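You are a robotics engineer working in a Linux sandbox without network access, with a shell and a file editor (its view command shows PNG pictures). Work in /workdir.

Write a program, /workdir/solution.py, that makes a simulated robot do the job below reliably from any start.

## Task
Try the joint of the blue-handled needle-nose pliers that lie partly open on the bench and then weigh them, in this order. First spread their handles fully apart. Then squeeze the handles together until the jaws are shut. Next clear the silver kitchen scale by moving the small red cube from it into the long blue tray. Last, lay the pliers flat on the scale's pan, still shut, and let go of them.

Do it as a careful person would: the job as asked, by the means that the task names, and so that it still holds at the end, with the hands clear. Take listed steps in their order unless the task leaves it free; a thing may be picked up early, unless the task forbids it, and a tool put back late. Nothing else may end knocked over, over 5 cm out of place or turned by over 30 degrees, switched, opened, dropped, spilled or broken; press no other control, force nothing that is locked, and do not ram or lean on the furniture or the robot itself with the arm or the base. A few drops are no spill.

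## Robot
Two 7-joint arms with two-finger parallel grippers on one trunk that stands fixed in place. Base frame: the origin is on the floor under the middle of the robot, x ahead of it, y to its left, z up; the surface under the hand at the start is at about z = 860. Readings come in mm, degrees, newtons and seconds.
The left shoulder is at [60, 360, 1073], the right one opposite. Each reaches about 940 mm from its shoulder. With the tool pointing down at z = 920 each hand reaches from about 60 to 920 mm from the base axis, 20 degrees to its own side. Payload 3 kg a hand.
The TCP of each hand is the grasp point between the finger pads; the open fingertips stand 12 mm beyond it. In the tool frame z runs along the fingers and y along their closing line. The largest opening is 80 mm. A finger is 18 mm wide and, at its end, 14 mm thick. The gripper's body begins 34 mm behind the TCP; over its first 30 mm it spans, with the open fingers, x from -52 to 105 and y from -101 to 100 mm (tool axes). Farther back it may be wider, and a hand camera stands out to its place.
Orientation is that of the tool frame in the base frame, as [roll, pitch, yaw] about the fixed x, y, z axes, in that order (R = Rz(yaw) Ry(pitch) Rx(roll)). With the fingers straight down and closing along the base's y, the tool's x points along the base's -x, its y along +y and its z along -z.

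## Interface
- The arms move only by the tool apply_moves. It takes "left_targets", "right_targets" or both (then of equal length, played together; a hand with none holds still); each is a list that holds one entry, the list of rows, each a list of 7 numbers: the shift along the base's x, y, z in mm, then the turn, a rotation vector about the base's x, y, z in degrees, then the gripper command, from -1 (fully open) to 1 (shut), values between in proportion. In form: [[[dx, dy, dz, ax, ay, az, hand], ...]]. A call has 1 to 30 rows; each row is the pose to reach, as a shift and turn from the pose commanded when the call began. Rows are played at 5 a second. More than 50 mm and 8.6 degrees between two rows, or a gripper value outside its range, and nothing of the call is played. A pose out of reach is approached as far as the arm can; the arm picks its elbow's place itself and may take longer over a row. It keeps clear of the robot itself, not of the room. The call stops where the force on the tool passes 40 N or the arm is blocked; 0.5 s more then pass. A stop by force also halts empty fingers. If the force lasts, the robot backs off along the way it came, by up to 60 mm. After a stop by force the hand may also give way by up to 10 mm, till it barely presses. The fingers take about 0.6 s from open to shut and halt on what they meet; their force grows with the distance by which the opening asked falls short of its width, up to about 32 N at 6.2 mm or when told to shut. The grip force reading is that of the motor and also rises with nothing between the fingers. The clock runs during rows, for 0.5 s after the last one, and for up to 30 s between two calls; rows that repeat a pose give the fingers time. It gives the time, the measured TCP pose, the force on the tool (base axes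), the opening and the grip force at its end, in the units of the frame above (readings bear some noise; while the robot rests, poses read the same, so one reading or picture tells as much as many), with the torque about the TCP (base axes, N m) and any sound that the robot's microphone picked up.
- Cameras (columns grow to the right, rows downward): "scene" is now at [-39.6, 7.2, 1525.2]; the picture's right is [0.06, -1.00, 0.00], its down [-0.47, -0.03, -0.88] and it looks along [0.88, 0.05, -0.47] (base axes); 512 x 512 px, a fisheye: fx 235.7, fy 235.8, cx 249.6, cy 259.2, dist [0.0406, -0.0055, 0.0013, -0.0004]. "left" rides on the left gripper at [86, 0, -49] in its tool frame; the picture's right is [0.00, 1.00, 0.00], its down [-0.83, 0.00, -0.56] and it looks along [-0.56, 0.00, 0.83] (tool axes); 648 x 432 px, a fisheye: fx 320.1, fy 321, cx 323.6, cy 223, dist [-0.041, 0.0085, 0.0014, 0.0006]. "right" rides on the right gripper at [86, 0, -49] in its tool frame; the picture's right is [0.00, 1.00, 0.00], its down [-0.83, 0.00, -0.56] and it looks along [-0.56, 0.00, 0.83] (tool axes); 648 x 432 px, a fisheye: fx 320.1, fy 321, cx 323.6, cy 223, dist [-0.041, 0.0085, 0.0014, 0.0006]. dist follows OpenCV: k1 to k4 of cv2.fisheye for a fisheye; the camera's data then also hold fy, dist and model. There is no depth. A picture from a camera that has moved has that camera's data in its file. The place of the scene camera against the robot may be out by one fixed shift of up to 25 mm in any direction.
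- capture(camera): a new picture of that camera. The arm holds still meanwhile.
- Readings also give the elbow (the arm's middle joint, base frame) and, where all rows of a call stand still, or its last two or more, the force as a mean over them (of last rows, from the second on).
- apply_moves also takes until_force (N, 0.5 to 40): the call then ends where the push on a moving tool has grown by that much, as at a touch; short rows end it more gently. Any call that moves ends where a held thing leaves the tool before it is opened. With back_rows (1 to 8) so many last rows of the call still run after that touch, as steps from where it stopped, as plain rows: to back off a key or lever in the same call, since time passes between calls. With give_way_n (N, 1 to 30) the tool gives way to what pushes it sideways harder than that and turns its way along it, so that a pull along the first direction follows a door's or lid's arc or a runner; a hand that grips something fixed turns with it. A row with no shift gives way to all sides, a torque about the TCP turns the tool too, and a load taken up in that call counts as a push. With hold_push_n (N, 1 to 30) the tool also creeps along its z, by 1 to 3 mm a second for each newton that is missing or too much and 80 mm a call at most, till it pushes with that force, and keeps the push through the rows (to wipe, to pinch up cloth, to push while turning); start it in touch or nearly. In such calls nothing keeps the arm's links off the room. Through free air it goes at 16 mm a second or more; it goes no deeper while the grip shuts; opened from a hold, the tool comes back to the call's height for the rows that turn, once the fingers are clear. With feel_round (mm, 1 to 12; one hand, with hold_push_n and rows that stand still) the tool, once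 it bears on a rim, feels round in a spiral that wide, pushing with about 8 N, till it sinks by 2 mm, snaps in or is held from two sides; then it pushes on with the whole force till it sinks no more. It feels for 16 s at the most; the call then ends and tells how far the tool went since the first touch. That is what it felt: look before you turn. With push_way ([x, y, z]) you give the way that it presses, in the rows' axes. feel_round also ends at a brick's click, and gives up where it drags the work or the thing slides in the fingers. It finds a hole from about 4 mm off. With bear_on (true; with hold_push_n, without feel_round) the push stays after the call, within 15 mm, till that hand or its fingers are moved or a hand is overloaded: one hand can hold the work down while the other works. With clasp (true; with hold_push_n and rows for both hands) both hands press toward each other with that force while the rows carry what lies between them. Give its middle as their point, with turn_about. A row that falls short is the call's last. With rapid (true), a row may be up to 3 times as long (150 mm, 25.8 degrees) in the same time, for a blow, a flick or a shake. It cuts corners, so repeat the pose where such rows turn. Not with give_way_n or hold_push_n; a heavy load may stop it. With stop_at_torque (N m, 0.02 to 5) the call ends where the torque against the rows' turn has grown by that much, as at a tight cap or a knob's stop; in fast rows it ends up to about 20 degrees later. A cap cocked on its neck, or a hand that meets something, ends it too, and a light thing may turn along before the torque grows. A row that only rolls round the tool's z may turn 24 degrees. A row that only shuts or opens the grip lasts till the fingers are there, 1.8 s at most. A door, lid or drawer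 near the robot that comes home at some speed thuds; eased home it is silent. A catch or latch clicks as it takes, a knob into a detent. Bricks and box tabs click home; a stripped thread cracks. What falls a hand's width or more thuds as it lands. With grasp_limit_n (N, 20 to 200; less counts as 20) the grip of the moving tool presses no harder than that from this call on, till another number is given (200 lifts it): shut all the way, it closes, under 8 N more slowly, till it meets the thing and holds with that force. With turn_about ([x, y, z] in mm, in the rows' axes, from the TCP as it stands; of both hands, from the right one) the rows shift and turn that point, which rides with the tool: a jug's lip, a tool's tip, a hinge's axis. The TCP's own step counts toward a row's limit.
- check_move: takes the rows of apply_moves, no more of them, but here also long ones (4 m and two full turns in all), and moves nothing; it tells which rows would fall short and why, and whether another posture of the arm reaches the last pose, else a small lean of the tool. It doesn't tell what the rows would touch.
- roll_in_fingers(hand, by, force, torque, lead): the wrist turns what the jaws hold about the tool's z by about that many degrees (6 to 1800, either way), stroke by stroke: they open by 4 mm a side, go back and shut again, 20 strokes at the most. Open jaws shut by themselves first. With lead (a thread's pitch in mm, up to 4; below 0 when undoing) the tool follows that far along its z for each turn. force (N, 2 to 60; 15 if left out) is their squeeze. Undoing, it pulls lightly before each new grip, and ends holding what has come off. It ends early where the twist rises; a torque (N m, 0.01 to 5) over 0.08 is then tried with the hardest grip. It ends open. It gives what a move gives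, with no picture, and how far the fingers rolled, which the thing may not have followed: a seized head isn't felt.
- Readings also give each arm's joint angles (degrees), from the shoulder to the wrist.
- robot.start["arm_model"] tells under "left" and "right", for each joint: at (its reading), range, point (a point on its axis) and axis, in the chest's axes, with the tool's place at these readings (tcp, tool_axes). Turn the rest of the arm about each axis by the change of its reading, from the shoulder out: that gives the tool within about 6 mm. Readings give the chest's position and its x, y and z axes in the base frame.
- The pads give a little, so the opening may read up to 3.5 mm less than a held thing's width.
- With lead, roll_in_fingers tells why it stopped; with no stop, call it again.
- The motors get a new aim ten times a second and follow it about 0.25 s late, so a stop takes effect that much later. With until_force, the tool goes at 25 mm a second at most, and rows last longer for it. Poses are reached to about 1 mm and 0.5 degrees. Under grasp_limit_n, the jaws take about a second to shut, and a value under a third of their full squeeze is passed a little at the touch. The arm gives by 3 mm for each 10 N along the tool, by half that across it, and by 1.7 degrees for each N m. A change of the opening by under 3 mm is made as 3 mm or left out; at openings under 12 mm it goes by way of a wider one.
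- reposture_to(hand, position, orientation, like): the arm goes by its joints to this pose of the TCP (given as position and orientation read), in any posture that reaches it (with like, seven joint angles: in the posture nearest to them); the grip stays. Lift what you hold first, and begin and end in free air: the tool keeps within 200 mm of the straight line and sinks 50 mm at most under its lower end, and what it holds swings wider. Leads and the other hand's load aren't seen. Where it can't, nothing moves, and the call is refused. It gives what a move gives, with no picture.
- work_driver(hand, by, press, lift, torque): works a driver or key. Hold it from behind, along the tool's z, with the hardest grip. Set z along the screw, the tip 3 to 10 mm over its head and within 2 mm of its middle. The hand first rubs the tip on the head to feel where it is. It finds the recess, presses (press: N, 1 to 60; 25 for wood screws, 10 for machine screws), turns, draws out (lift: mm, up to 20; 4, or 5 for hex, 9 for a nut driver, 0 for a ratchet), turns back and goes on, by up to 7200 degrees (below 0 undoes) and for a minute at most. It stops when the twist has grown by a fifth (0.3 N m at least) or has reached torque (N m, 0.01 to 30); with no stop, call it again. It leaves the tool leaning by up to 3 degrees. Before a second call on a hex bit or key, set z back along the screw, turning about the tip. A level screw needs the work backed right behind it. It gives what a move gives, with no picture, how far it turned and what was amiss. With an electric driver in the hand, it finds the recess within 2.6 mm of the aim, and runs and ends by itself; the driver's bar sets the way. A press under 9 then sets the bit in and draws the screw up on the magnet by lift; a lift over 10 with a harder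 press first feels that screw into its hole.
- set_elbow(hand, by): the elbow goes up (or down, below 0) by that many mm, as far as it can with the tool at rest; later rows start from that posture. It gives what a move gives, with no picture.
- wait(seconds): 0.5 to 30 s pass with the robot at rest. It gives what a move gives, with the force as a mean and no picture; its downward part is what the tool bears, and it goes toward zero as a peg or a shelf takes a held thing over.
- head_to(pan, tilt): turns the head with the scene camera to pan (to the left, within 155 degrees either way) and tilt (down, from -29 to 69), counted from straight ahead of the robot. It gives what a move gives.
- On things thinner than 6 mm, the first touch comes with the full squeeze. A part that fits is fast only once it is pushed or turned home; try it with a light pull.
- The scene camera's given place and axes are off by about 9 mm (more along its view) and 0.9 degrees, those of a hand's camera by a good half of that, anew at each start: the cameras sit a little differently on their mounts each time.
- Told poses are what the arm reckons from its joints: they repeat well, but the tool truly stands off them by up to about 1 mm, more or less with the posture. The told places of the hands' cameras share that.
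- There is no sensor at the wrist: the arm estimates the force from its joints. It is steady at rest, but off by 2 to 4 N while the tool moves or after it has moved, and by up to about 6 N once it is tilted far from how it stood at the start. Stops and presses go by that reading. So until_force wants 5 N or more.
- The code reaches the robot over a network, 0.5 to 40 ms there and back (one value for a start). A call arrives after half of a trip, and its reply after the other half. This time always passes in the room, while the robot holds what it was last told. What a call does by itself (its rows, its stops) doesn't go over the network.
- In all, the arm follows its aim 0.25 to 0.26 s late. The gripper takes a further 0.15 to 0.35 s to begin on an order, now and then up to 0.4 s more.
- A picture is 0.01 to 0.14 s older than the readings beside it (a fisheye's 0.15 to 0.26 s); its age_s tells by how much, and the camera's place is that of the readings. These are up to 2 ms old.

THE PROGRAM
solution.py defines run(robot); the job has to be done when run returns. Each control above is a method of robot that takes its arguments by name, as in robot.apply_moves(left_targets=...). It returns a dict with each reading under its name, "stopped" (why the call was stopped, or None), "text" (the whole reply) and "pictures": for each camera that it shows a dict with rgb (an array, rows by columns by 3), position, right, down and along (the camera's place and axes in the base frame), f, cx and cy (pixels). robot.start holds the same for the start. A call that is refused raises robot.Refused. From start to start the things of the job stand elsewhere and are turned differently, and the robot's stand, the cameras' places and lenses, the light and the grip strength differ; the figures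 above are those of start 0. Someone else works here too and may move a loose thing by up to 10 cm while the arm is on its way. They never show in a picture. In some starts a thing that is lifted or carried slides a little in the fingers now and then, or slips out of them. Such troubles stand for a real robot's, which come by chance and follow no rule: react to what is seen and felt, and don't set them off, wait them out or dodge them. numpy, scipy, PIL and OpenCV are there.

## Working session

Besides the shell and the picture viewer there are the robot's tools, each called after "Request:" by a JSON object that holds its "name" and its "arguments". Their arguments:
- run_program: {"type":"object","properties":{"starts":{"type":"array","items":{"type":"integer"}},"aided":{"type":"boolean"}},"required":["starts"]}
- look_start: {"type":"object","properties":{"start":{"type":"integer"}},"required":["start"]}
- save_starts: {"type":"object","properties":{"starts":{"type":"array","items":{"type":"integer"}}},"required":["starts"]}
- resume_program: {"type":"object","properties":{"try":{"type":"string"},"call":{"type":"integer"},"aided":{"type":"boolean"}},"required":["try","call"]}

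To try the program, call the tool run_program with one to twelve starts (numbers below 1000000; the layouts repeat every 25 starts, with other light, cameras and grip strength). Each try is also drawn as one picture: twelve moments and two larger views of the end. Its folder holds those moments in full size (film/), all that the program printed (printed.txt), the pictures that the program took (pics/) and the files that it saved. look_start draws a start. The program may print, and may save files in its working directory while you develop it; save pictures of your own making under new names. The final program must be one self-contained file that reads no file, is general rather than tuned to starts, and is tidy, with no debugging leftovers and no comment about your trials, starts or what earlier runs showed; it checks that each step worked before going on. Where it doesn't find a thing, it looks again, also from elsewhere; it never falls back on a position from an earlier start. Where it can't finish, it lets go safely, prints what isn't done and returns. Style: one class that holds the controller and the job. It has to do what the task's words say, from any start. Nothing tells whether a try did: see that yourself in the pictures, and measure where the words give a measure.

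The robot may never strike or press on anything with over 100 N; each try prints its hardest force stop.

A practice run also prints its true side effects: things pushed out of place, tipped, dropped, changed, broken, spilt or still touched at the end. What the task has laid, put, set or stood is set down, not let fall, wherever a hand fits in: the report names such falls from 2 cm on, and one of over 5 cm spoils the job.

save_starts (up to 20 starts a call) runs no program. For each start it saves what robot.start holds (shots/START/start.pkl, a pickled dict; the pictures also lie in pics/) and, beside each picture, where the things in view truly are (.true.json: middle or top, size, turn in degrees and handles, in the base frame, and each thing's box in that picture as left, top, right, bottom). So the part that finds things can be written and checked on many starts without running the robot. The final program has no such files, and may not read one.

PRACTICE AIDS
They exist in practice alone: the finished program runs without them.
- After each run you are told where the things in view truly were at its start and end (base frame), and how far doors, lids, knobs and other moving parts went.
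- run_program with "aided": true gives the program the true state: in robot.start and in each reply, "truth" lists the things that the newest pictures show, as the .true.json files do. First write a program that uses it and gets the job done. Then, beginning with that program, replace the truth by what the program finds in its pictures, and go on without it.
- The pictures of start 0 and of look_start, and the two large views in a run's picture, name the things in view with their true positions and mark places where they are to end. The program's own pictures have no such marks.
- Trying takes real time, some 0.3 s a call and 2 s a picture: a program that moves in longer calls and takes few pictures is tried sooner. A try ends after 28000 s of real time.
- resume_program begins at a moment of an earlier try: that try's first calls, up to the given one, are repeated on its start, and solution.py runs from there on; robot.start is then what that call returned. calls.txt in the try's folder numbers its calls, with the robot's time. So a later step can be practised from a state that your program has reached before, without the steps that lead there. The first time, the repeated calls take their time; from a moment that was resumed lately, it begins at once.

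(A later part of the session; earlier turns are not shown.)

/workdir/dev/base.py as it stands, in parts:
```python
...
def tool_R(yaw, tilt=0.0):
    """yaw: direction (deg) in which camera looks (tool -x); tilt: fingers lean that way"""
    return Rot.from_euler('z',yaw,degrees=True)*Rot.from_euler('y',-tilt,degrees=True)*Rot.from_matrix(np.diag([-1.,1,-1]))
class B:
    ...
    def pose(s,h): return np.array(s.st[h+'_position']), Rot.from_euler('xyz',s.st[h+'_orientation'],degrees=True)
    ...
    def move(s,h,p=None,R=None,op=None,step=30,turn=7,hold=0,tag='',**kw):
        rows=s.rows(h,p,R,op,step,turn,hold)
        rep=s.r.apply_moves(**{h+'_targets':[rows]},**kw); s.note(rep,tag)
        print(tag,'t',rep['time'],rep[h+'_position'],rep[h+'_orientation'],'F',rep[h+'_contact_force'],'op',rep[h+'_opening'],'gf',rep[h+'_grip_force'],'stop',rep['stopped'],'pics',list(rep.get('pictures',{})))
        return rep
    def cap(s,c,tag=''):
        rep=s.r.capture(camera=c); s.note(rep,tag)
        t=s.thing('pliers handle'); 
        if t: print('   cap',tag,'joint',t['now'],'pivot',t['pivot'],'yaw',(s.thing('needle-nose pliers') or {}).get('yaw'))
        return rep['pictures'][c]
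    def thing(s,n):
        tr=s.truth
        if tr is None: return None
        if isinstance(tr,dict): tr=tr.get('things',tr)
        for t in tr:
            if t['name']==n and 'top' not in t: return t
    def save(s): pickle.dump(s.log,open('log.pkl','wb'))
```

Request:
{"name": "run_program", "arguments": {"starts": [0], "aided": true}}

```text
start 0: the program ran to its end; ended at 13 s after 11 calls; force stops 0; side effects: none; picture: runs/002_start0/film.png
truly, at the start (base frame, mm): pliers handle middle [715.0, 46.0, 865.0], turned to 11.6 degrees (shut 0.0, open 30.0); test cube middle [712.0, 270.0, 893.0], turned 34.0 degrees; parts tray top [720.0, -115.0, 863.0], turned 180.0 degrees; needle-nose pliers middle [736.0, 21.0, 865.0], turned -152.0 degrees; kitchen scale pan top [700.0, 212.0, 878.0], turned 180.0 degrees; kitchen scale tare button middle [645.0, 316.0, 879.0], slid to -0.0 (shut 0.0, open 2.0); kitchen scale middle [700.0, 230.0, 869.0], turned 180.0 degrees; parts tray middle [720.0, -115.0, 872.0], turned 180.0 degrees; failed print middle [830.0, -281.0, 871.0], turned 180.0 degrees; dryer dial middle [891.0, -200.0, 887.0], turned to -50.0 degrees (shut -50.0, open 50.0); hex driver middle [829.0, 430.0, 866.0], turned 180.0 degrees; fresh desiccant sachet middle [830.0, -390.0, 868.0]; failed print middle [850.0, 0.0, 871.0], turned 180.0 degrees; dryer start button middle [919.0, -370.0, 912.0], slid to -0.0 (shut 0.0, open 3.0); exhaust switch middle [637.0, -629.0, 1174.0], turned to -12.0 degrees (shut -12.0, open 12.0)
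truly, at the end (base frame, mm): pliers handle middle [715.0, 46.0, 865.0], turned to 11.6 degrees (shut 0.0, open 30.0); test cube middle [712.0, 270.0, 893.0], turned 34.0 degrees; parts tray top [720.0, -115.0, 863.0], turned 180.0 degrees; needle-nose pliers middle [736.0, 21.0, 865.0], turned -152.0 degrees; kitchen scale pan top [700.0, 212.0, 878.0], turned 180.0 degrees; failed print middle [850.0, 0.0, 871.0], turned 180.0 degrees; parts tray middle [720.0, -115.0, 872.0], turned 180.0 degrees; kitchen scale middle [700.0, 230.0, 869.0], turned 180.0 degrees; dryer dial middle [891.0, -200.0, 887.0], turned to -50.0 degrees (shut -50.0, open 50.0); kitchen scale tare button middle [645.0, 316.0, 879.0], slid to -0.0 (shut 0.0, open 2.0); failed print middle [830.0, -281.0, 871.0], turned 180.0 degrees; sponge middle [1090.0, 165.0, 876.0]; hex driver middle [829.0, 430.0, 866.0], turned 180.0 degrees; fresh desiccant sachet middle [830.0, -390.0, 868.0]; top tool cabinet drawer middle [694.0, -180.0, 602.0], slid to 0.0 (shut 0.0, open 375.0); dryer start button middle [919.0, -370.0, 912.0], slid to -0.0 (shut 0.0, open 3.0)
truly, parts that move: pliers handle turns from 0 (shut) to 30 (open) degrees: 11.6 at the start, 11.6 to 11.6 on the way, 11.6 at the end; kitchen scale tare button slides from 0 (shut) to 2 (open) mm: -0 at the start, -0 to -0 on the way, -0 at the end; dryer dial turns from -50 (shut) to 50 (open) degrees: -50 at the start, -50 to -50 on the way, -50 at the end; dryer start button slides from 0 (shut) to 3 (open) mm: -0 at the start, -0 to -0 on the way, -0 at the end; exhaust switch turns from -12 (shut) to 12 (open) degrees: -12 at the start, -12 to -12 on the way, -12 at the end; top tool cabinet drawer slides from 0 (shut) to 375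 (open) mm: 0 at the start, 0 to 0 on the way, 0 at the end
9.0, -370.0, 915.0]], 'moves': 'slides', 'axis': [0.0, 0.0, -1.0], 'now': -0.0, 'shut_open': [0.0, 3.0]}, {'name': 'exhaust switch', 'centre': [637.0, -629.0, 1174.0], 'handles': [[637.0, -625.0, 1173.0]], 'moves': 'turns', 'axis': [1.0, 0.0, 0.0], 'pivot': [637.0, -632.0, 1175.0], 'now': -12.0, 'shut_open': [-12.0, 12.0]}], 'pictures': {}}
v0 t 3.0 [667.7, 25.3, 1045.7] [-179.9, 0.0, -167.0] F [2.3, 1.1, -0.3] op 79.9 gf 0.2 stop None pics []
time: 3.0
left_position: [667.7, 25.3, 1045.7]
left_orientation: [-179.9, 0.0, -167.0]
left_contact_force: [2.3, 1.1, -0.3]
left_mean force: [2.8, 0.68, -0.6]
left_moment: [0.01, 0.17, -0.12]
left_opening: 79.9
left_grip_force: 0.2
left_joint angles: [19.8, 27.7, 11.5, 84.1, -5.6, 68.7, 44.9]
left_elbow: [259.9, 271.0, 1314.8]
right_position: [621.5, -196.8, 1139.4]
right_orientation: [-180.0, 0.0, 179.9]
right_contact_force: [0.4, -0.5, 0.9]
right_mean force: [0.37, -0.41, 0.82]
right_moment: [0.05, 0.1, 0.05]
right_opening: 79.9
right_grip_force: 0.0
right_joint angles: [11.7, 4.2, 4.7, 103.1, -0.4, 72.6, 16.5]
right_elbow: [162.0, -332.0, 1381.9]
left joints allow a turn about the tool's z of: [270.0, -80.0]
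chest position: [0.0, -0.1, 1073.2]
chest axes: [[1.0, -0.0001, 0.0], [0.0001, 1.0, 0.0], [0.0, 0.0, 1.0]]
head pan, tilt: [3.3, 27.9] ['stopped', 'text', 'time', 'left_position', 'left_orientation', 'left_contact_force', 'left_mean force', 'left_moment', 'left_opening', 'left_grip_force', 'left_joint angles', 'left_elbow', 'right_position', 'right_orientation', 'right_contact_force', 'right_mean force', 'right_moment', 'right_opening', 'right_grip_force', 'right_joint angles', 'right_elbow', "left joints allow a turn about the tool's z of", 'chest position', 'chest axes', 'head pan, tilt', 'truth', 'pictures']
   cap v0 joint 11.6 pivot [760.0, 46.0, 865.0] yaw -152.0
v1 t 4.6 [727.8, 39.0, 981.3] [-179.9, -18.5, -167.2] F [0.9, 1.4, 0.0] op 79.9 gf 0.1 stop None pics []
   cap v1 joint 11.6 pivot [760.0, 46.0, 865.0] yaw -152.0
v2 t 5.4 [726.8, 38.6, 980.1] [180.0, -18.6, -167.7] F [1.6, 1.0, -0.6] op 79.9 gf 0.1 stop None pics []
   cap v2 joint 11.6 pivot [760.0, 46.0, 865.0] yaw -152.0
v3 t 8.9 [735.1, 42.7, 945.4] [179.9, 0.1, 102.8] F [0.5, 0.7, 0.0] op 79.9 gf 0.1 stop None pics []
   cap v3 joint 11.6 pivot [760.0, 46.0, 865.0] yaw -152.0
v4 t 12.5 [746.8, 42.5, 926.8] [-180.0, -0.1, -166.8] F [1.3, -0.4, 0.8] op 79.9 gf 0.1 stop None pics []
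   cap v4 joint 11.6 pivot [760.0, 46.0, 865.0] yaw -152.0
```

```bash
cd /workdir; ls runs/002_start0 runs/002_start0/pics; cat runs/002_start0/calls.txt; head -c 2500 runs/002_start0/printed.txt | cut -c1-1500; python3 -c "
from PIL import Image
import glob
fs=sorted(glob.glob('runs/002_start0/pics/*left.png'));print(fs)
w,h=648,432
im=Image.new('RGB',(w*3,h*2))
for i,f in enumerate(fs[-6:]): im.paste(Image.open(f),((i%3)*w,(i//3)*h))
im.save('/tmp/a.png')"
```

```text
runs/002_start0:
calls.txt
film
film.png
log.pkl
pics
printed.txt
solution.py

runs/002_start0/pics:
000_left.json
000_left.png
000_right.json
000_right.png
000_scene.json
000_scene.png
003_left.json
003_left.png
005_left.json
005_left.png
008_left.json
008_left.png
010_left.json
010_left.png
013_left.json
013_left.png
1 0.0 s check_move
2 3.0 s apply_moves
3 3.0 s capture
4 4.6 s apply_moves
5 4.6 s capture
6 5.4 s apply_moves
7 5.4 s capture
8 8.9 s apply_moves
9 9.0 s capture
10 12.5 s apply_moves
11 12.5 s capture
<class 'list'> [{'name': 'pliers handle', 'centre': [715.0, 46.0, 865.0], 'moves': 'turns', 'axis': [0.0, 0.0, -1.0], 'pivot': [760.0, 46.0, 865.0], 'now': 11.6, 'shut_open': [0.0, 30.0]}, {'name': 'test cube', 'centre': [712.0, 270.0, 893.0], 'size': [30.0, 30.0, 30.0], 'yaw': 34.0, 'tilt': 0, 'foot_top_z': [878.
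['Refused', 'start']
{'stopped': None, 'text': 'left hand would fall short: row 13, 14, 15, 16, 17 (row 13: the arm is stretched; short by 15.0 mm and 0.0 degrees; no clear posture reaches the last pose from here)', 'left hand would fall short': 'row 13, 14, 15, 16, 17 (row 13: the arm is stretched; short by 15.0 mm and 0.0 degrees; no clear posture reaches the last pose from here)', 'truth': [{'name': 'pliers handle', 'centre': [715.0, 46.0, 865.0], 'moves': 'turns', 'axis': [0.0, 0.0, -1.0], 'pivot': [760.0, 46.0, 865.0], 'now': 11.6, 'shut_open': [0.0, 30.0]}, {'name': 'test cube', 'centre': [712.0, 270.0, 893.0], 'size': [30.0, 30.0, 30.0], 'yaw': 34.0, 'tilt': 0, 'foot_top_z': [878.0, 908.0]}, {'name': 'parts tray', 'top': [720.0, -115.0, 863.0], 'size': [330.0, 100.0], 'yaw': 180.0}, {'name': 'needle-nose pliers', 'centre': [736.0, 21.0, 865.0], 'size': [162.0, 38.0, 15.0], 'yaw': -152.0, 'tilt': 0, 'foot_top_z': [858.0, 873.0]}, {'name': 'kitchen scale pan', 'top': [700.0, 212.0, 878.0], 'size': [146.0, 140.0], 'yaw': 180.0}, {'name': 'kitchen scale tare button', 'centre': [645.0, 316.0, 879.0], 'handles': [[645.0, 316.0, 881.0]], 'moves': 'slides', 'axis': [0.0, 0.0, -1.0], 'now': -0.0, 'shut_open': [0.0, 2.0]}, {'name': 'kitchen scale', 'centre': [700.0, 230.0, 869.0], 'size': [170.0, 220.0, 18.0], 'yaw': 180.0, 'tilt': 0, 'foot_top_z': [860.0, 878.0]}, {'name': 'parts tray', 'centre': [720.0, -115.0, 872.0], 'size': [340.0, 110.0, 25.0], 'yaw': 180.0, 'tilt': 0, 'foot_top_z': [860.0, 88
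['runs/002_start0/pics/000_left.png', 'runs/002_start0/pics/003_left.png', 'runs/002_start0/pics/005_left.png', 'runs/002_start0/pics/008_left.png', 'runs/002_start0/pics/010_left.png', 'runs/002_start0/pics/013_left.png']
```

View /tmp/a.png

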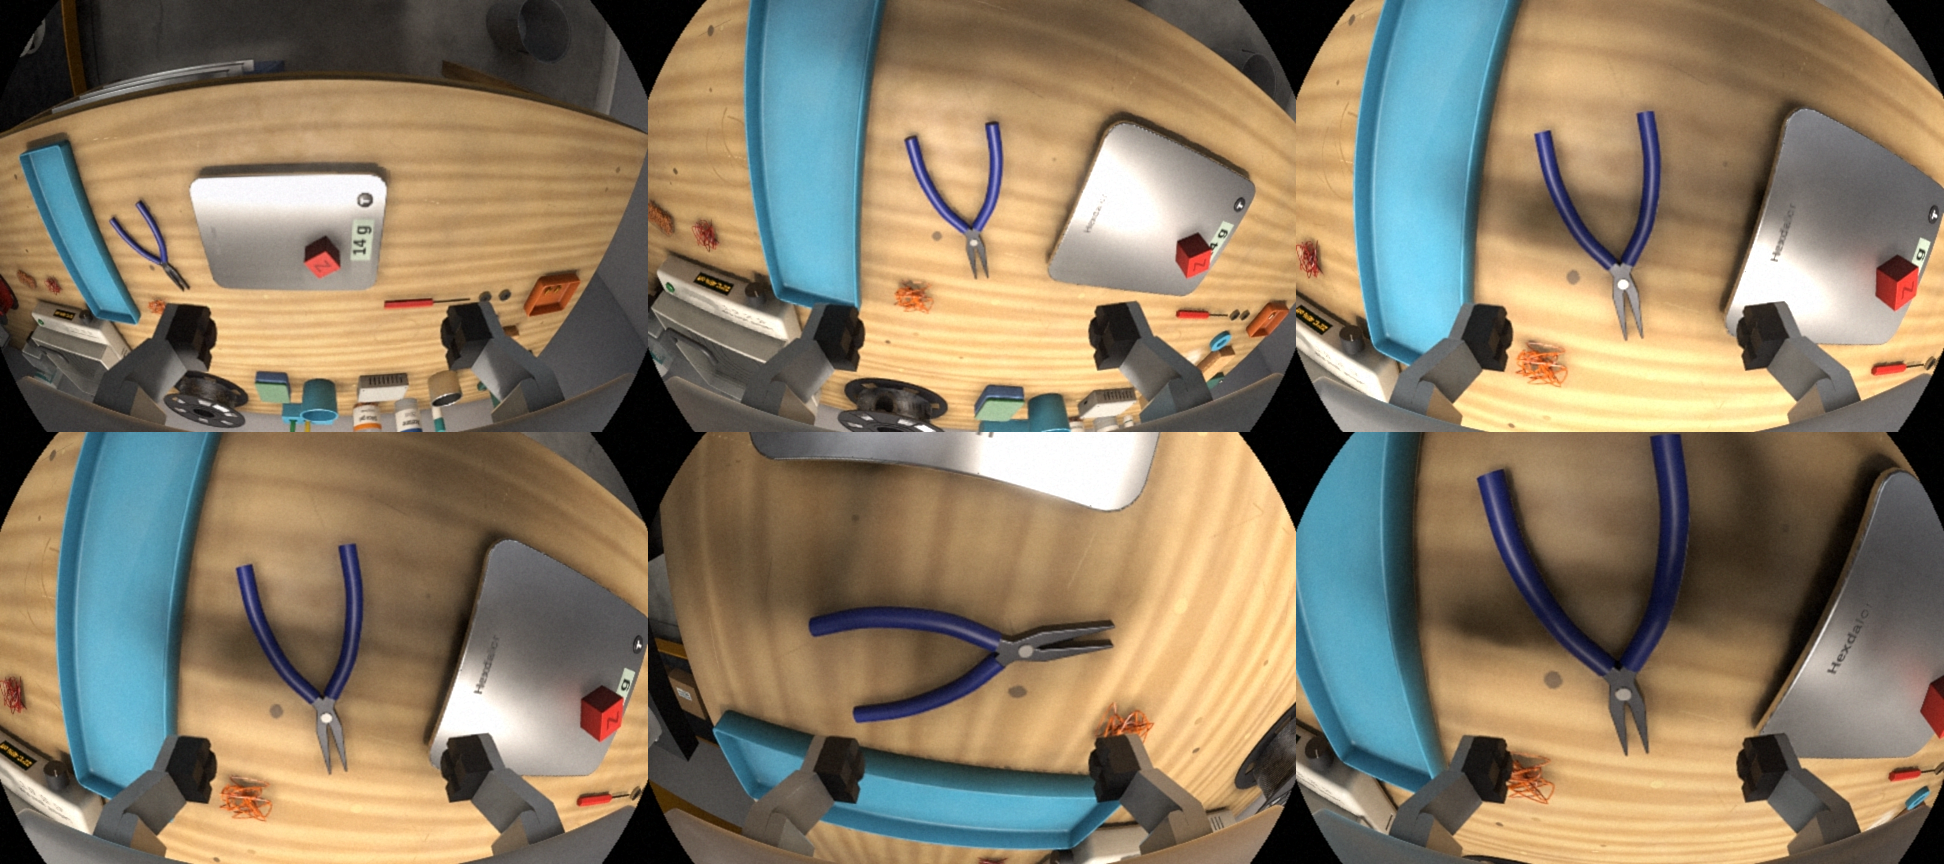

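```bash
cd /workdir; cat > dev/vis.py <<'E'
import numpy as np, cv2, json
from PIL import Image
def load(f):
    d=json.load(open(f[:-4]+'.json')); d={k:(np.array(v) if isinstance(v,list) else v) for k,v in d.items()}
    d['rgb']=np.array(Image.open(f).convert('RGB')); return d
def project(c,P):
    d=P-c['position']; x=d@c['right']; y=d@c['down']; z=d@c['along']
    r=np.hypot(x,y)+1e-9; th=np.arctan2(r,z); k=c['dist']; t2=th*th
    td=th*(1+t2*(k[0]+t2*(k[1]+t2*(k[2]+t2*k[3]))))
    return np.stack([c['cx']+c['f']*td*x/r, c['cy']+c['fy']*td*y/r],-1)
def top(c,ctr,yaw,z,w,h,res):
    a=np.radians(yaw); u=np.array([np.cos(a),np.sin(a),0]); v=np.array([np.sin(a),-np.cos(a),0])
    X,Y=np.meshgrid(np.arange(-w/2,w/2,res),np.arange(-h/2,h/2,res))
    P=np.array([ctr[0],ctr[1],z])+X[...,None]*u+Y[...,None]*v
    uv=project(c,P).astype(np.float32)
    return cv2.remap(c['rgb'],uv[...,0],uv[...,1],cv2.INTER_CUBIC)
E
python3 -c "
import sys; sys.path.insert(0,'dev')
from vis import *
ims=[]
for n in ['005','010','013','003']:
    c=load(f'runs/002_start0/pics/{n}_left.png')
    yaw=-152-11.6/2-8.5
    im=top(c,[760,46],yaw,865,260,140,0.28)
    for x in range(-120,130,10):
        X=int((x+130)/.28); cv2.line(im,(X,0),(X,im.shape[0]),(255,255,255) if x%50==0 else (150,150,150),1)
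    for y in range(-60,70,10):
        Y=int((y+70)/.28); cv2.line(im,(0,Y),(im.shape[1],Y),(255,255,255) if y%50==0 else (150,150,150),1)
    ims.append(im)
Image.fromarray(np.vstack([np.hstack(ims[:2]),np.hstack(ims[2:])])).save('/tmp/a.png')
"
```

```text
(no output)
```

View /tmp/a.png

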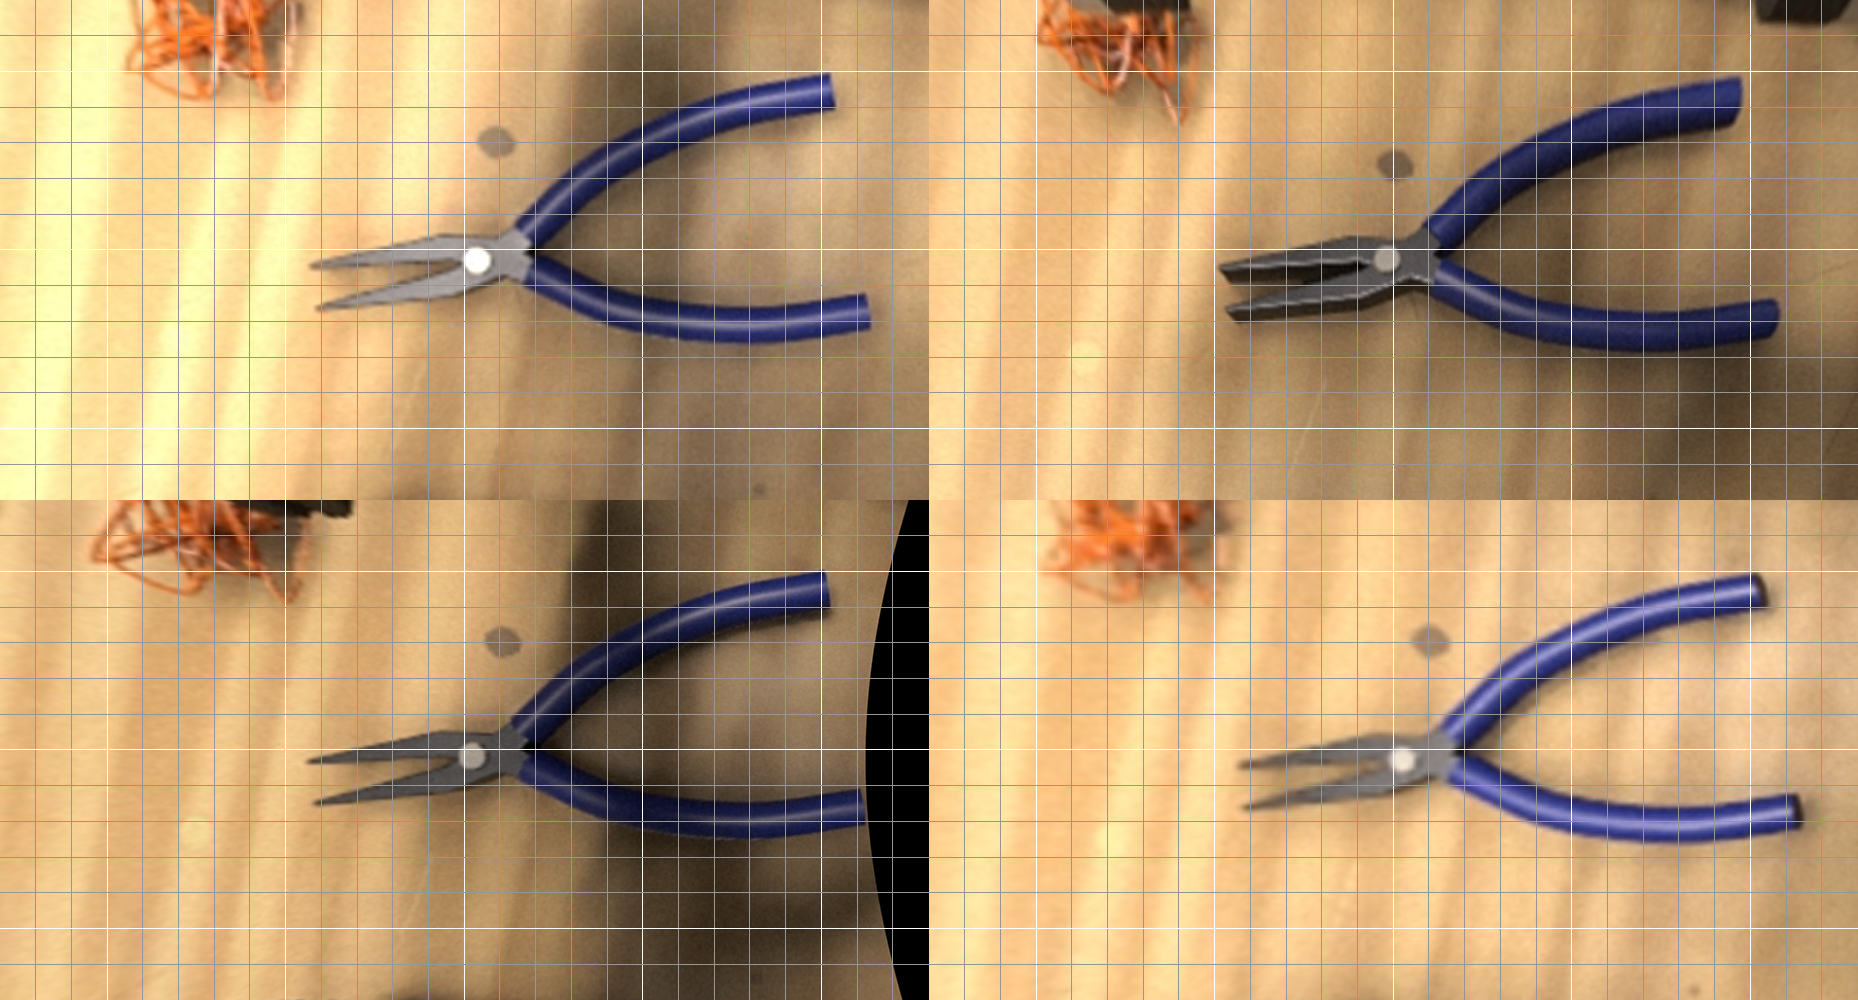

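```bash
cd /workdir; python3 - <<'E'
s=open('dev/base.py').read()
s=s.replace("""'stop',rep['stopped'],'pics',list(rep.get('pictures',{})))""","""'stop',rep['stopped'],'|',s.pl(),rep.get('sound',''))""")
s=s.replace("    def save(s)","""    def pl(s):
        t=s.thing('pliers handle'); p=s.thing('needle-nose pliers')
        return (t['now'],t['pivot'],p['yaw'],p.get('tilt')) if t and p else None
    def frame(s):
        j,piv,yaw,_=s.pl(); ax=yaw-j/2
        return np.array(piv,float),ax,np.array([np.cos(np.radians(ax)),np.sin(np.radians(ax)),0])
    def save(s)""")
s=s.replace("rep[h+'_position'],rep[h+'_orientation'],","rep[h+'_position'],")
open('dev/base.py','w').write(s)
E
cat dev/base.py > solution.py; cat >> solution.py <<'E'
def run(robot):
    b=B(robot); h='left'
    piv,ax,u=b.frame()
    yw=(ax+90)%180-90
    R=tool_R(yw,10)
    p=piv+u*88; p[2]=930
    b.move(h,p,R,op=0,hold=2,tag='above'); b.cap(h,'above')
    piv,ax,u=b.frame(); p=piv+u*88
    p[2]=882; b.move(h,p,R,hold=1,tag='down')
    p[2]=868; b.move(h,p,R,step=2,until_force=6,tag='touch')
    z=b.pose(h)[0][2]+2.5
    p[2]=z; b.move(h,p,R,hold=1,tag='up'); b.cap(h,'in')
    for op in [16,24,30,36,42,46,50,54,58,64]:
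        b.move(h,op=op,hold=3,tag=f'open{op}')
    b.cap(h,'spread')
    b.move(h,op=30,hold=3,tag='relax')
    p[2]=900; b.move(h,p,R,tag='rise'); b.cap(h,'spread')
    piv,ax,u=b.frame(); p=piv+u*38; p[2]=900
    b.move(h,p,R,op=80,hold=3,tag='over'); b.cap(h,'over')
    p[2]=z; b.move(h,p,R,step=5,hold=1,until_force=8,tag='down'); b.cap(h,'down')
    for op in [72,66,60,55,50,45,40,30]:
        b.move(h,op=op,hold=3,tag=f'close{op}')
    b.cap(h,'closed1')
    b.move(h,op=80,hold=3,tag='open')
    piv,ax,u=b.frame(); p=piv+u*70; p[2]=z
    b.move(h,p,R,step=10,hold=1,tag='back')
    b.move(h,op=0,hold=4,tag='shut'); b.cap(h,'closed2')
    p[2]=z+25; b.move(h,p,R,step=6,hold=4,tag='lift'); b.cap(h,'lift')
    p[2]=z; b.move(h,p,R,step=6,hold=1,tag='lower')
    b.move(h,op=70,hold=3,tag='open')
    p[2]=930; b.move(h,p,R,tag='rise'); b.cap(h,'end')
    b.save()
E
```

```text
(no output)
```

Request:
{"name": "run_program", "arguments": {"starts": [0], "aided": true}}

```text
start 0: the program ran to its end; ended at 65 s after 43 calls; force stops 0; side effects: none; picture: runs/003_start0/film.png
truly, at the start (base frame, mm): pliers handle middle [715.0, 46.0, 865.0], turned to 11.6 degrees (shut 0.0, open 30.0); test cube middle [712.0, 270.0, 893.0], turned 34.0 degrees; parts tray top [720.0, -115.0, 863.0], turned 180.0 degrees; needle-nose pliers middle [736.0, 21.0, 865.0], turned -152.0 degrees; kitchen scale pan top [700.0, 212.0, 878.0], turned 180.0 degrees; kitchen scale tare button middle [645.0, 316.0, 879.0], slid to -0.0 (shut 0.0, open 2.0); kitchen scale middle [700.0, 230.0, 869.0], turned 180.0 degrees; parts tray middle [720.0, -115.0, 872.0], turned 180.0 degrees; failed print middle [830.0, -281.0, 871.0], turned 180.0 degrees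; dryer dial middle [891.0, -200.0, 887.0], turned to -50.0 degrees (shut -50.0, open 50.0); hex driver middle [829.0, 430.0, 866.0], turned 180.0 degrees; fresh desiccant sachet middle [830.0, -390.0, 868.0]; failed print middle [850.0, 0.0, 871.0], turned 180.0 degrees; dryer start button middle [919.0, -370.0, 912.0], slid to -0.0 (shut 0.0, open 3.0); exhaust switch middle [637.0, -629.0, 1174.0], turned to -12.0 degrees (shut -12.0, open 12.0)
truly, at the end (base frame, mm): pliers handle middle [715.0, 42.0, 865.0], turned to 0.0 degrees (shut 0.0, open 30.0); test cube middle [712.0, 270.0, 893.0], turned 34.0 degrees; parts tray top [720.0, -115.0, 863.0], turned 180.0 degrees; needle-nose pliers middle [734.0, 24.0, 865.0], turned -157.0 degrees; kitchen scale pan top [700.0, 212.0, 878.0], turned 180.0 degrees; parts tray middle [720.0, -115.0, 872.0], turned 180.0 degrees; failed print middle [850.0, 0.0, 871.0], turned 180.0 degrees; kitchen scale middle [700.0, 230.0, 869.0], turned 180.0 degrees; dryer dial middle [891.0, -200.0, 887.0], turned to -50.0 degrees (shut -50.0, open 50.0); kitchen scale tare button middle [645.0, 316.0, 879.0], slid to -0.0 (shut 0.0, open 2.0); failed print middle [830.0, -281.0, 871.0], turned 180.0 degrees; top tool cabinet drawer middle [694.0, -180.0, 602.0], slid to 0.0 (shut 0.0, open 375.0); fresh desiccant sachet middle [830.0, -390.0, 868.0]; hex driver middle [829.0, 430.0, 866.0], turned 180.0 degrees; dryer start button middle [919.0, -370.0, 912.0], slid to -0.0 (shut 0.0, open 3.0); sponge middle [1090.0, 165.0, 876.0]
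truly, parts that move: pliers handle turns from 0 (shut) to 30 (open) degrees: 11.6 at the start, -0 to 30 on the way, 0 at the end; kitchen scale tare button slides from 0 (shut) to 2 (open) mm: -0 at the start, -0 to -0 on the way, -0 at the end; dryer dial turns from -50 (shut) to 50 (open) degrees: -50 at the start, -50 to -50 on the way, -50 at the end; dryer start button slides from 0 (shut) to 3 (open) mm: -0 at the start, -0 to -0 on the way, -0 at the end; exhaust switch turns from -12 (shut) to 12 (open) degrees: -12 at the start, -12 to -12 on the way, -12 at the end; top tool cabinet drawer slides from 0 (shut) to 375 (open) mm: 0 at the start, 0 to 0 on the way, 0 at the end
43.0, 0) 
   cap spread joint 30.0 pivot [756.0, 44.0, 865.0] yaw -143.0
over t 37.9 [721.1, 29.8, 901.2] F [-0.6, -0.2, 1.2] op 79.9 gf 0.1 stop None | (30.0, [756.0, 44.0, 865.0], -143.0, 0) 
   cap over joint 30.0 pivot [756.0, 44.0, 865.0] yaw -143.0
down t 39.9 [721.1, 29.7, 875.6] F [0.1, 0.4, 2.1] op 79.9 gf 0.1 stop None | (30.0, [756.0, 44.0, 865.0], -143.0, 0) 
   cap down joint 30.0 pivot [756.0, 44.0, 865.0] yaw -143.0
close72 t 41.5 [721.1, 29.7, 875.5] F [0.6, 0.7, 2.6] op 72.0 gf 0.1 stop None | (24.1, [756.0, 44.0, 865.0], -146.0, 0) 
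close66 t 43.2 [721.1, 29.7, 875.5] F [0.7, 0.5, 2.6] op 65.9 gf 0.0 stop None | (17.9, [757.0, 45.0, 865.0], -148.0, 0) 
close60 t 44.9 [721.1, 29.7, 875.5] F [0.6, 0.6, 2.5] op 60.1 gf 0.0 stop None | (10.9, [758.0, 46.0, 865.0], -151.0, 0) 
close55 t 46.7 [721.1, 29.7, 875.6] F [0.7, 0.8, 2.6] op 55.1 gf 0.3 stop None | (6.7, [758.0, 47.0, 865.0], -153.0, 0) 
close50 t 48.2 [721.1, 29.7, 875.5] F [0.7, 0.5, 2.5] op 48.6 gf 4.6 stop None | (-0.0, [759.0, 47.0, 865.0], -156.0, 0) 
close45 t 49.9 [721.2, 29.8, 875.8] F [1.1, 1.1, 3.2] op 47.9 gf 16.6 stop None | (-0.0, [759.0, 47.0, 865.0], -156.0, 0) 
close40 t 51.4 [721.2, 29.8, 875.9] F [0.7, 1.0, 3.1] op 47.2 gf 30.2 stop None | (-0.0, [759.0, 46.0, 865.0], -157.0, 0) 
close30 t 52.8 [721.2, 29.8, 875.9] F [0.6, 1.0, 3.0] op 47.2 gf 30.2 stop None | (-0.0, [759.0, 46.0, 865.0], -157.0, 0) 
   cap closed1 joint -0.0 pivot [759.0, 46.0, 865.0] yaw -157.0
open t 54.5 [721.2, 29.9, 875.9] F [0.6, 0.7, 2.6] op 79.9 gf 0.1 stop None | (-0.0, [759.0, 46.0, 865.0], -157.0, 0) 
back t 55.9 [693.9, 18.4, 875.5] F [2.1, 0.5, 0.4] op 79.9 gf 0.0 stop None | (-0.0, [759.0, 46.0, 865.0], -157.0, 0) 
shut t 57.8 [694.0, 18.5, 875.4] F [2.2, 0.4, 0.2] op 55.8 gf 31.9 stop None | (-0.0, [759.0, 46.0, 865.0], -157.0, 0) 
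   cap closed2 joint -0.0 pivot [759.0, 46.0, 865.0] yaw -157.0
lift t 60.2 [694.3, 18.2, 901.0] F [1.0, 0.9, 0.4] op 55.8 gf 32.0 stop None | (-0.0, [759.0, 46.0, 890.0], -157.0, 0) 
   cap lift joint -0.0 pivot [759.0, 46.0, 890.0] yaw -157.0
lower t 61.9 [694.6, 18.7, 876.5] F [0.9, -0.3, -0.9] op 55.8 gf 31.9 stop None | (-0.0, [760.0, 46.0, 866.0], -157.0, 0) 
open t 63.6 [694.6, 18.9, 876.5] F [0.6, -0.4, 0.0] op 69.8 gf 0.1 stop None | (0.0, [760.0, 46.0, 865.0], -157.0, 0) 
rise t 64.6 [695.2, 18.3, 929.0] F [2.7, -0.6, 0.4] op 69.8 gf 0.0 stop None | (0.0, [760.0, 46.0, 865.0], -157.0, 0) 
   cap end joint 0.0 pivot [760.0, 46.0, 865.0] yaw -157.0
```

```bash
cd /workdir; head -24 runs/003_start0/printed.txt | cut -c1-170; cat > dev/mont.py <<'E'
import sys,glob
from PIL import Image
d=sys.argv[1]; pat=sys.argv[2] if len(sys.argv)>2 else '*left.png'
fs=sorted(glob.glob(f'{d}/pics/{pat}'))
if len(sys.argv)>3: fs=eval('fs['+sys.argv[3]+']')
w,h=486,324; n=4
im=Image.new('RGB',(w*n,h*((len(fs)+n-1)//n)))
from PIL import ImageDraw
for i,f in enumerate(fs):
    a=Image.open(f).resize((w,h),Image.LANCZOS); ImageDraw.Draw(a).text((3,3),f.split('/')[-1],fill=(255,255,0)); im.paste(a,((i%n)*w,(i//n)*h))
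im.save('/tmp/a.png')
E
python3 dev/mont.py runs/003_start0 '*left.png' 1:
```

```text
above t 3.3 [677.8, 12.7, 929.6] F [1.5, 1.4, 0.5] op 0.0 gf 24.3 stop None | (11.6, [760.0, 46.0, 865.0], -152.0, 0) 
   cap above joint 11.6 pivot [760.0, 46.0, 865.0] yaw -152.0
down t 4.5 [679.0, 13.4, 882.0] F [-0.5, 0.5, 2.2] op 0.0 gf 25.4 stop None | (11.6, [760.0, 46.0, 865.0], -152.0, 0) 
touch t 6.8 [679.0, 12.7, 873.5] F [-0.2, -0.3, 0.7] op 0.0 gf 24.8 stop stopped in row 8 (left hand): the force on the tool changed by as much as was asked; the commande
up t 7.8 [678.6, 13.2, 876.4] F [-0.5, -0.5, 0.8] op 0.0 gf 24.9 stop None | (11.6, [760.0, 46.0, 865.0], -152.0, 0) 
   cap in joint 11.6 pivot [760.0, 46.0, 865.0] yaw -152.0
open16 t 9.5 [678.7, 13.2, 876.3] F [-0.4, -0.5, 0.7] op 15.8 gf 0.0 stop None | (11.6, [760.0, 46.0, 865.0], -152.0, 0) 
open24 t 11.3 [678.7, 13.2, 876.3] F [-0.3, -0.6, 0.8] op 24.1 gf 0.0 stop None | (13.3, [759.0, 46.0, 865.0], -151.0, 0) 
open30 t 13.0 [678.7, 13.2, 876.4] F [-0.2, -0.4, 0.7] op 29.9 gf 0.0 stop None | (17.8, [758.0, 46.0, 865.0], -149.0, 0) 
open36 t 14.7 [678.7, 13.2, 876.4] F [-0.3, -0.3, 0.7] op 36.0 gf 0.0 stop None | (22.4, [757.0, 45.0, 865.0], -147.0, 0) 
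open42 t 16.2 [678.7, 13.2, 876.4] F [-0.4, -0.2, 0.9] op 41.8 gf 0.0 stop None | (27.0, [756.0, 45.0, 865.0], -144.0, 0) 
open46 t 18.0 [678.7, 13.3, 876.5] F [-0.4, -0.3, 0.8] op 45.7 gf 0.0 stop None | (30.0, [756.0, 45.0, 865.0], -143.0, 0) 
open50 t 19.7 [678.8, 12.3, 876.4] F [-0.1, -1.0, 1.5] op 48.2 gf 0.1 stop None | (30.0, [755.0, 44.0, 865.0], -142.0, 0) 
open54 t 21.4 [678.8, 12.3, 876.3] F [-0.3, -1.1, 1.3] op 50.4 gf 0.1 stop None | (30.0, [755.0, 44.0, 865.0], -143.0, 0) 
open58 t 27.6 [678.8, 12.3, 876.3] F [-0.3, -1.1, 1.4] op 51.8 gf 0.0 stop None | (30.0, [755.0, 44.0, 865.0], -143.0, 0) 
open64 t 33.7 [678.8, 12.3, 876.3] F [-0.5, -1.3, 1.4] op 53.3 gf 0.2 stop None | (30.0, [755.0, 44.0, 865.0], -143.0, 0) 
   cap spread joint 30.0 pivot [755.0, 44.0, 865.0] yaw -143.0
relax t 35.6 [678.6, 12.7, 876.1] F [-0.1, -0.8, 1.5] op 30.2 gf 0.1 stop None | (30.0, [756.0, 44.0, 865.0], -143.0, 0) 
rise t 36.4 [678.1, 12.9, 899.2] F [1.2, 0.2, -0.3] op 30.2 gf 0.1 stop None | (30.0, [756.0, 44.0, 865.0], -143.0, 0) 
   cap spread joint 30.0 pivot [756.0, 44.0, 865.0] yaw -143.0
over t 37.9 [721.1, 29.8, 901.2] F [-0.6, -0.2, 1.2] op 79.9 gf 0.1 stop None | (30.0, [756.0, 44.0, 865.0], -143.0, 0) 
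   cap over joint 30.0 pivot [756.0, 44.0, 865.0] yaw -143.0
down t 39.9 [721.1, 29.7, 875.6] F [0.1, 0.4, 2.1] op 79.9 gf 0.1 stop None | (30.0, [756.0, 44.0, 865.0], -143.0, 0) 
   cap down joint 30.0 pivot [756.0, 44.0, 865.0] yaw -143.0
```

View /tmp/a.png

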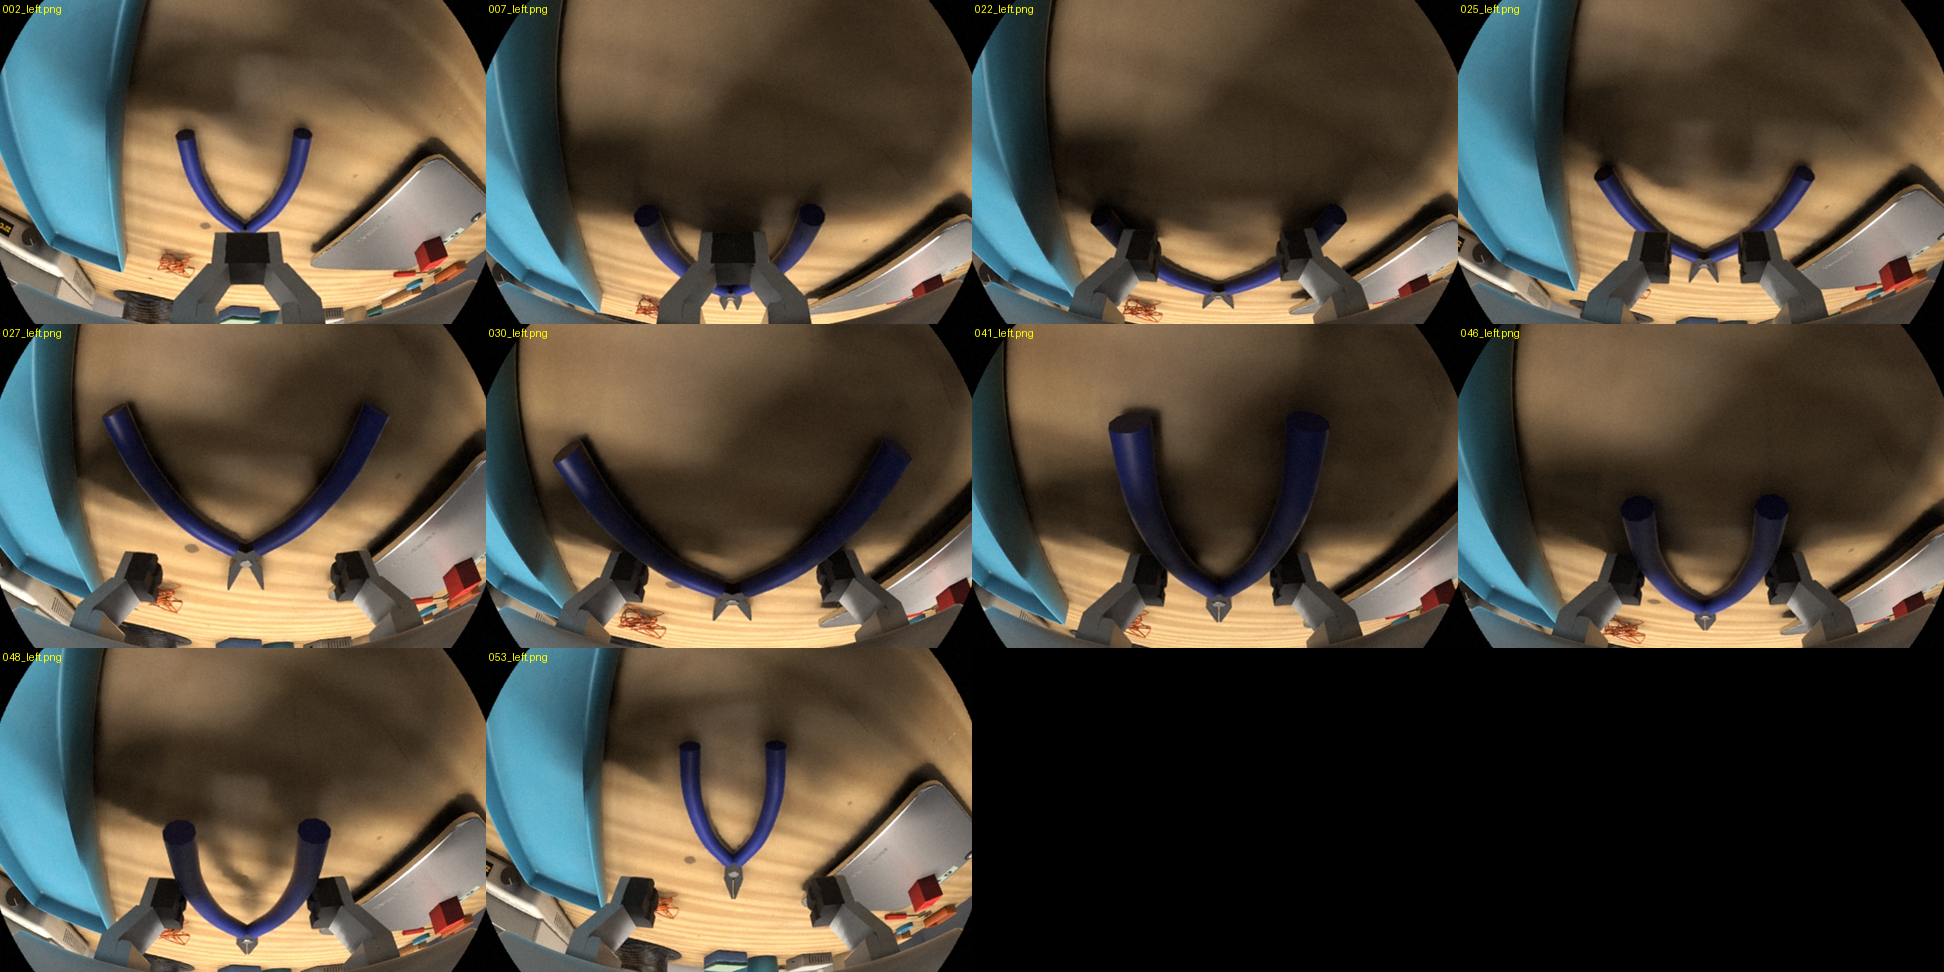

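```bash
cd /workdir; cat dev/base.py > solution.py; cat >> solution.py <<'E'
def run(robot):
    b=B(robot)
    b.move('left',[600,80,1150],tool_R(0),hold=2,tag='L')
    # right camera looks along +y at the left hand
    def look(cam,dirn,tag):
        R=tool_R(dirn,56)
        p=np.array(cam)-R.apply([86,0,-49])
        b.move('right',p,R,hold=2,tag=tag); b.cap('right',tag)
    b.move('right',[560,-260,1200],tool_R(60,20),tag='pre')
    look([560,-170,1184],90,'side')
    b.move('left',[600,80,1150],tool_R(-90),hold=2,tag='L'); b.cap('right','front')
    b.move('left',[600,80,1150],tool_R(-90),op=0,hold=4,tag='L'); b.cap('right','front')
    b.save()
E
python3 - <<'E'
import json,numpy as np
for s in range(20):
    th={}
    for c in ['scene','right','left']:
        for t in json.load(open(f'shots/{s}/pics/000_{c}.true.json'))['things']:
            th[t['name']+('_top' if 'top' in t else '')]=t
    piv=np.array(th['pliers handle']['pivot'][:2]); a=np.radians(th['needle-nose pliers']['yaw']-5.8)
    u=np.array([np.cos(a),np.sin(a)]); v=np.array([-u[1],u[0]])
    c=np.array(th['test cube']['centre'][:2])-piv
    def dist(p,t):
        y=np.radians(t['yaw']); d=p-np.array(t['centre'][:2]); q=np.array([d@[np.cos(y),np.sin(y)],d@[-np.sin(y),np.cos(y)]])
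        return np.linalg.norm(np.maximum(abs(q)-np.array(t['size'][:2])/2,0))
    ends=[piv+u*s_+v*t_ for s_,t_ in[(99,53),(99,-53),(80,47),(80,-47)]]
    fing=[piv+u*s_+v*t_ for s_ in(20,48) for t_ in(-56,56)]
    sh=np.array([60,360])
    print(s,'ax %4.0f'%np.degrees(a),'cube s,t %5.0f %5.0f'%(c@u,c@v),'| handles-tray/scale %3.0f %3.0f'%tuple(min(dist(p,th[n]) for p in ends) for n in['parts tray','kitchen scale']),
     '| fingers %3.0f %3.0f'%tuple(min(dist(p,th[n]) for p in fing) for n in['parts tray','kitchen scale']),'| reach L %4.0f %4.0f cube %4.0f'%(np.linalg.norm(piv+88*u-sh),np.linalg.norm(piv+35*u-sh),np.linalg.norm(c+piv-sh)))
E
```

```text
0 ax -158 cube s,t   -40  -226 | handles-tray/scale  20  61 | fingers  36  30 | reach L  709  743 cube  658
1 ax -162 cube s,t   -85  -135 | handles-tray/scale  64  74 | fingers  76  46 | reach L  773  808 cube  811
2 ax  -15 cube s,t    53   176 | handles-tray/scale  28  49 | fingers  39  26 | reach L  864  811 cube  821
3 ax    7 cube s,t    97   130 | handles-tray/scale  50  25 | fingers  37  28 | reach L  818  777 cube  753
4 ax -162 cube s,t   -25  -163 | handles-tray/scale  27  69 | fingers  53  29 | reach L  723  754 cube  677
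5 ax  103 cube s,t   105  -222 | handles-tray/scale 161   8 | fingers 102  29 | reach L  600  633 cube  780
6 ax  -24 cube s,t    40   280 | handles-tray/scale  20  61 | fingers  37  29 | reach L  761  708 cube  728
7 ax    3 cube s,t   133   195 | handles-tray/scale  59  20 | fingers   5  19 | reach L  829  785 cube  783
8 ax -182 cube s,t     4  -196 | handles-tray/scale  15  87 | fingers  12  85 | reach L  780  825 cube  778
9 ax    5 cube s,t    62   205 | handles-tray/scale  62  10 | fingers  45  12 | reach L  825  780 cube  717
10 ax  -54 cube s,t  -190   147 | handles-tray/scale   1 105 | fingers  40  51 | reach L  832  783 cube  678
11 ax  142 cube s,t    98  -151 | handles-tray/scale  79  10 | fingers  35  39 | reach L  711  764 cube  739
12 ax -186 cube s,t   -70  -136 | handles-tray/scale 108  54 | fingers  50  39 | reach L  653  701 cube  763
13 ax   -8 cube s,t   -29   183 | handles-tray/scale  43  27 | fingers  58  13 | reach L  834  786 cube  669
14 ax   23 cube s,t   117   116 | handles-tray/scale  42  40 | fingers  26  62 | reach L  705  677 cube  631
15 ax -181 cube s,t  -114  -198 | handles-tray/scale  23  76 | fingers  32  35 | reach L  654  699 cube  761
16 ax  149 cube s,t    46   -79 | handles-tray/scale 105   0 | fingers  66   3 | reach L  633  686 cube  680
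17 ax -136 cube s,t   -46  -158 | handles-tray/scale  13  82 | fingers  46  34 | reach L  820  835 cube  725
18 ax -137 cube s,t   -93   -58 | handles-tray/scale  13  97 | fingers  45  37 | reach L  739  749 cube  732
19 ax   14 cube s,t    56   120 | handles-tray/scale 101  18 | fingers  40  28 | reach L  783  745 cube  683
```

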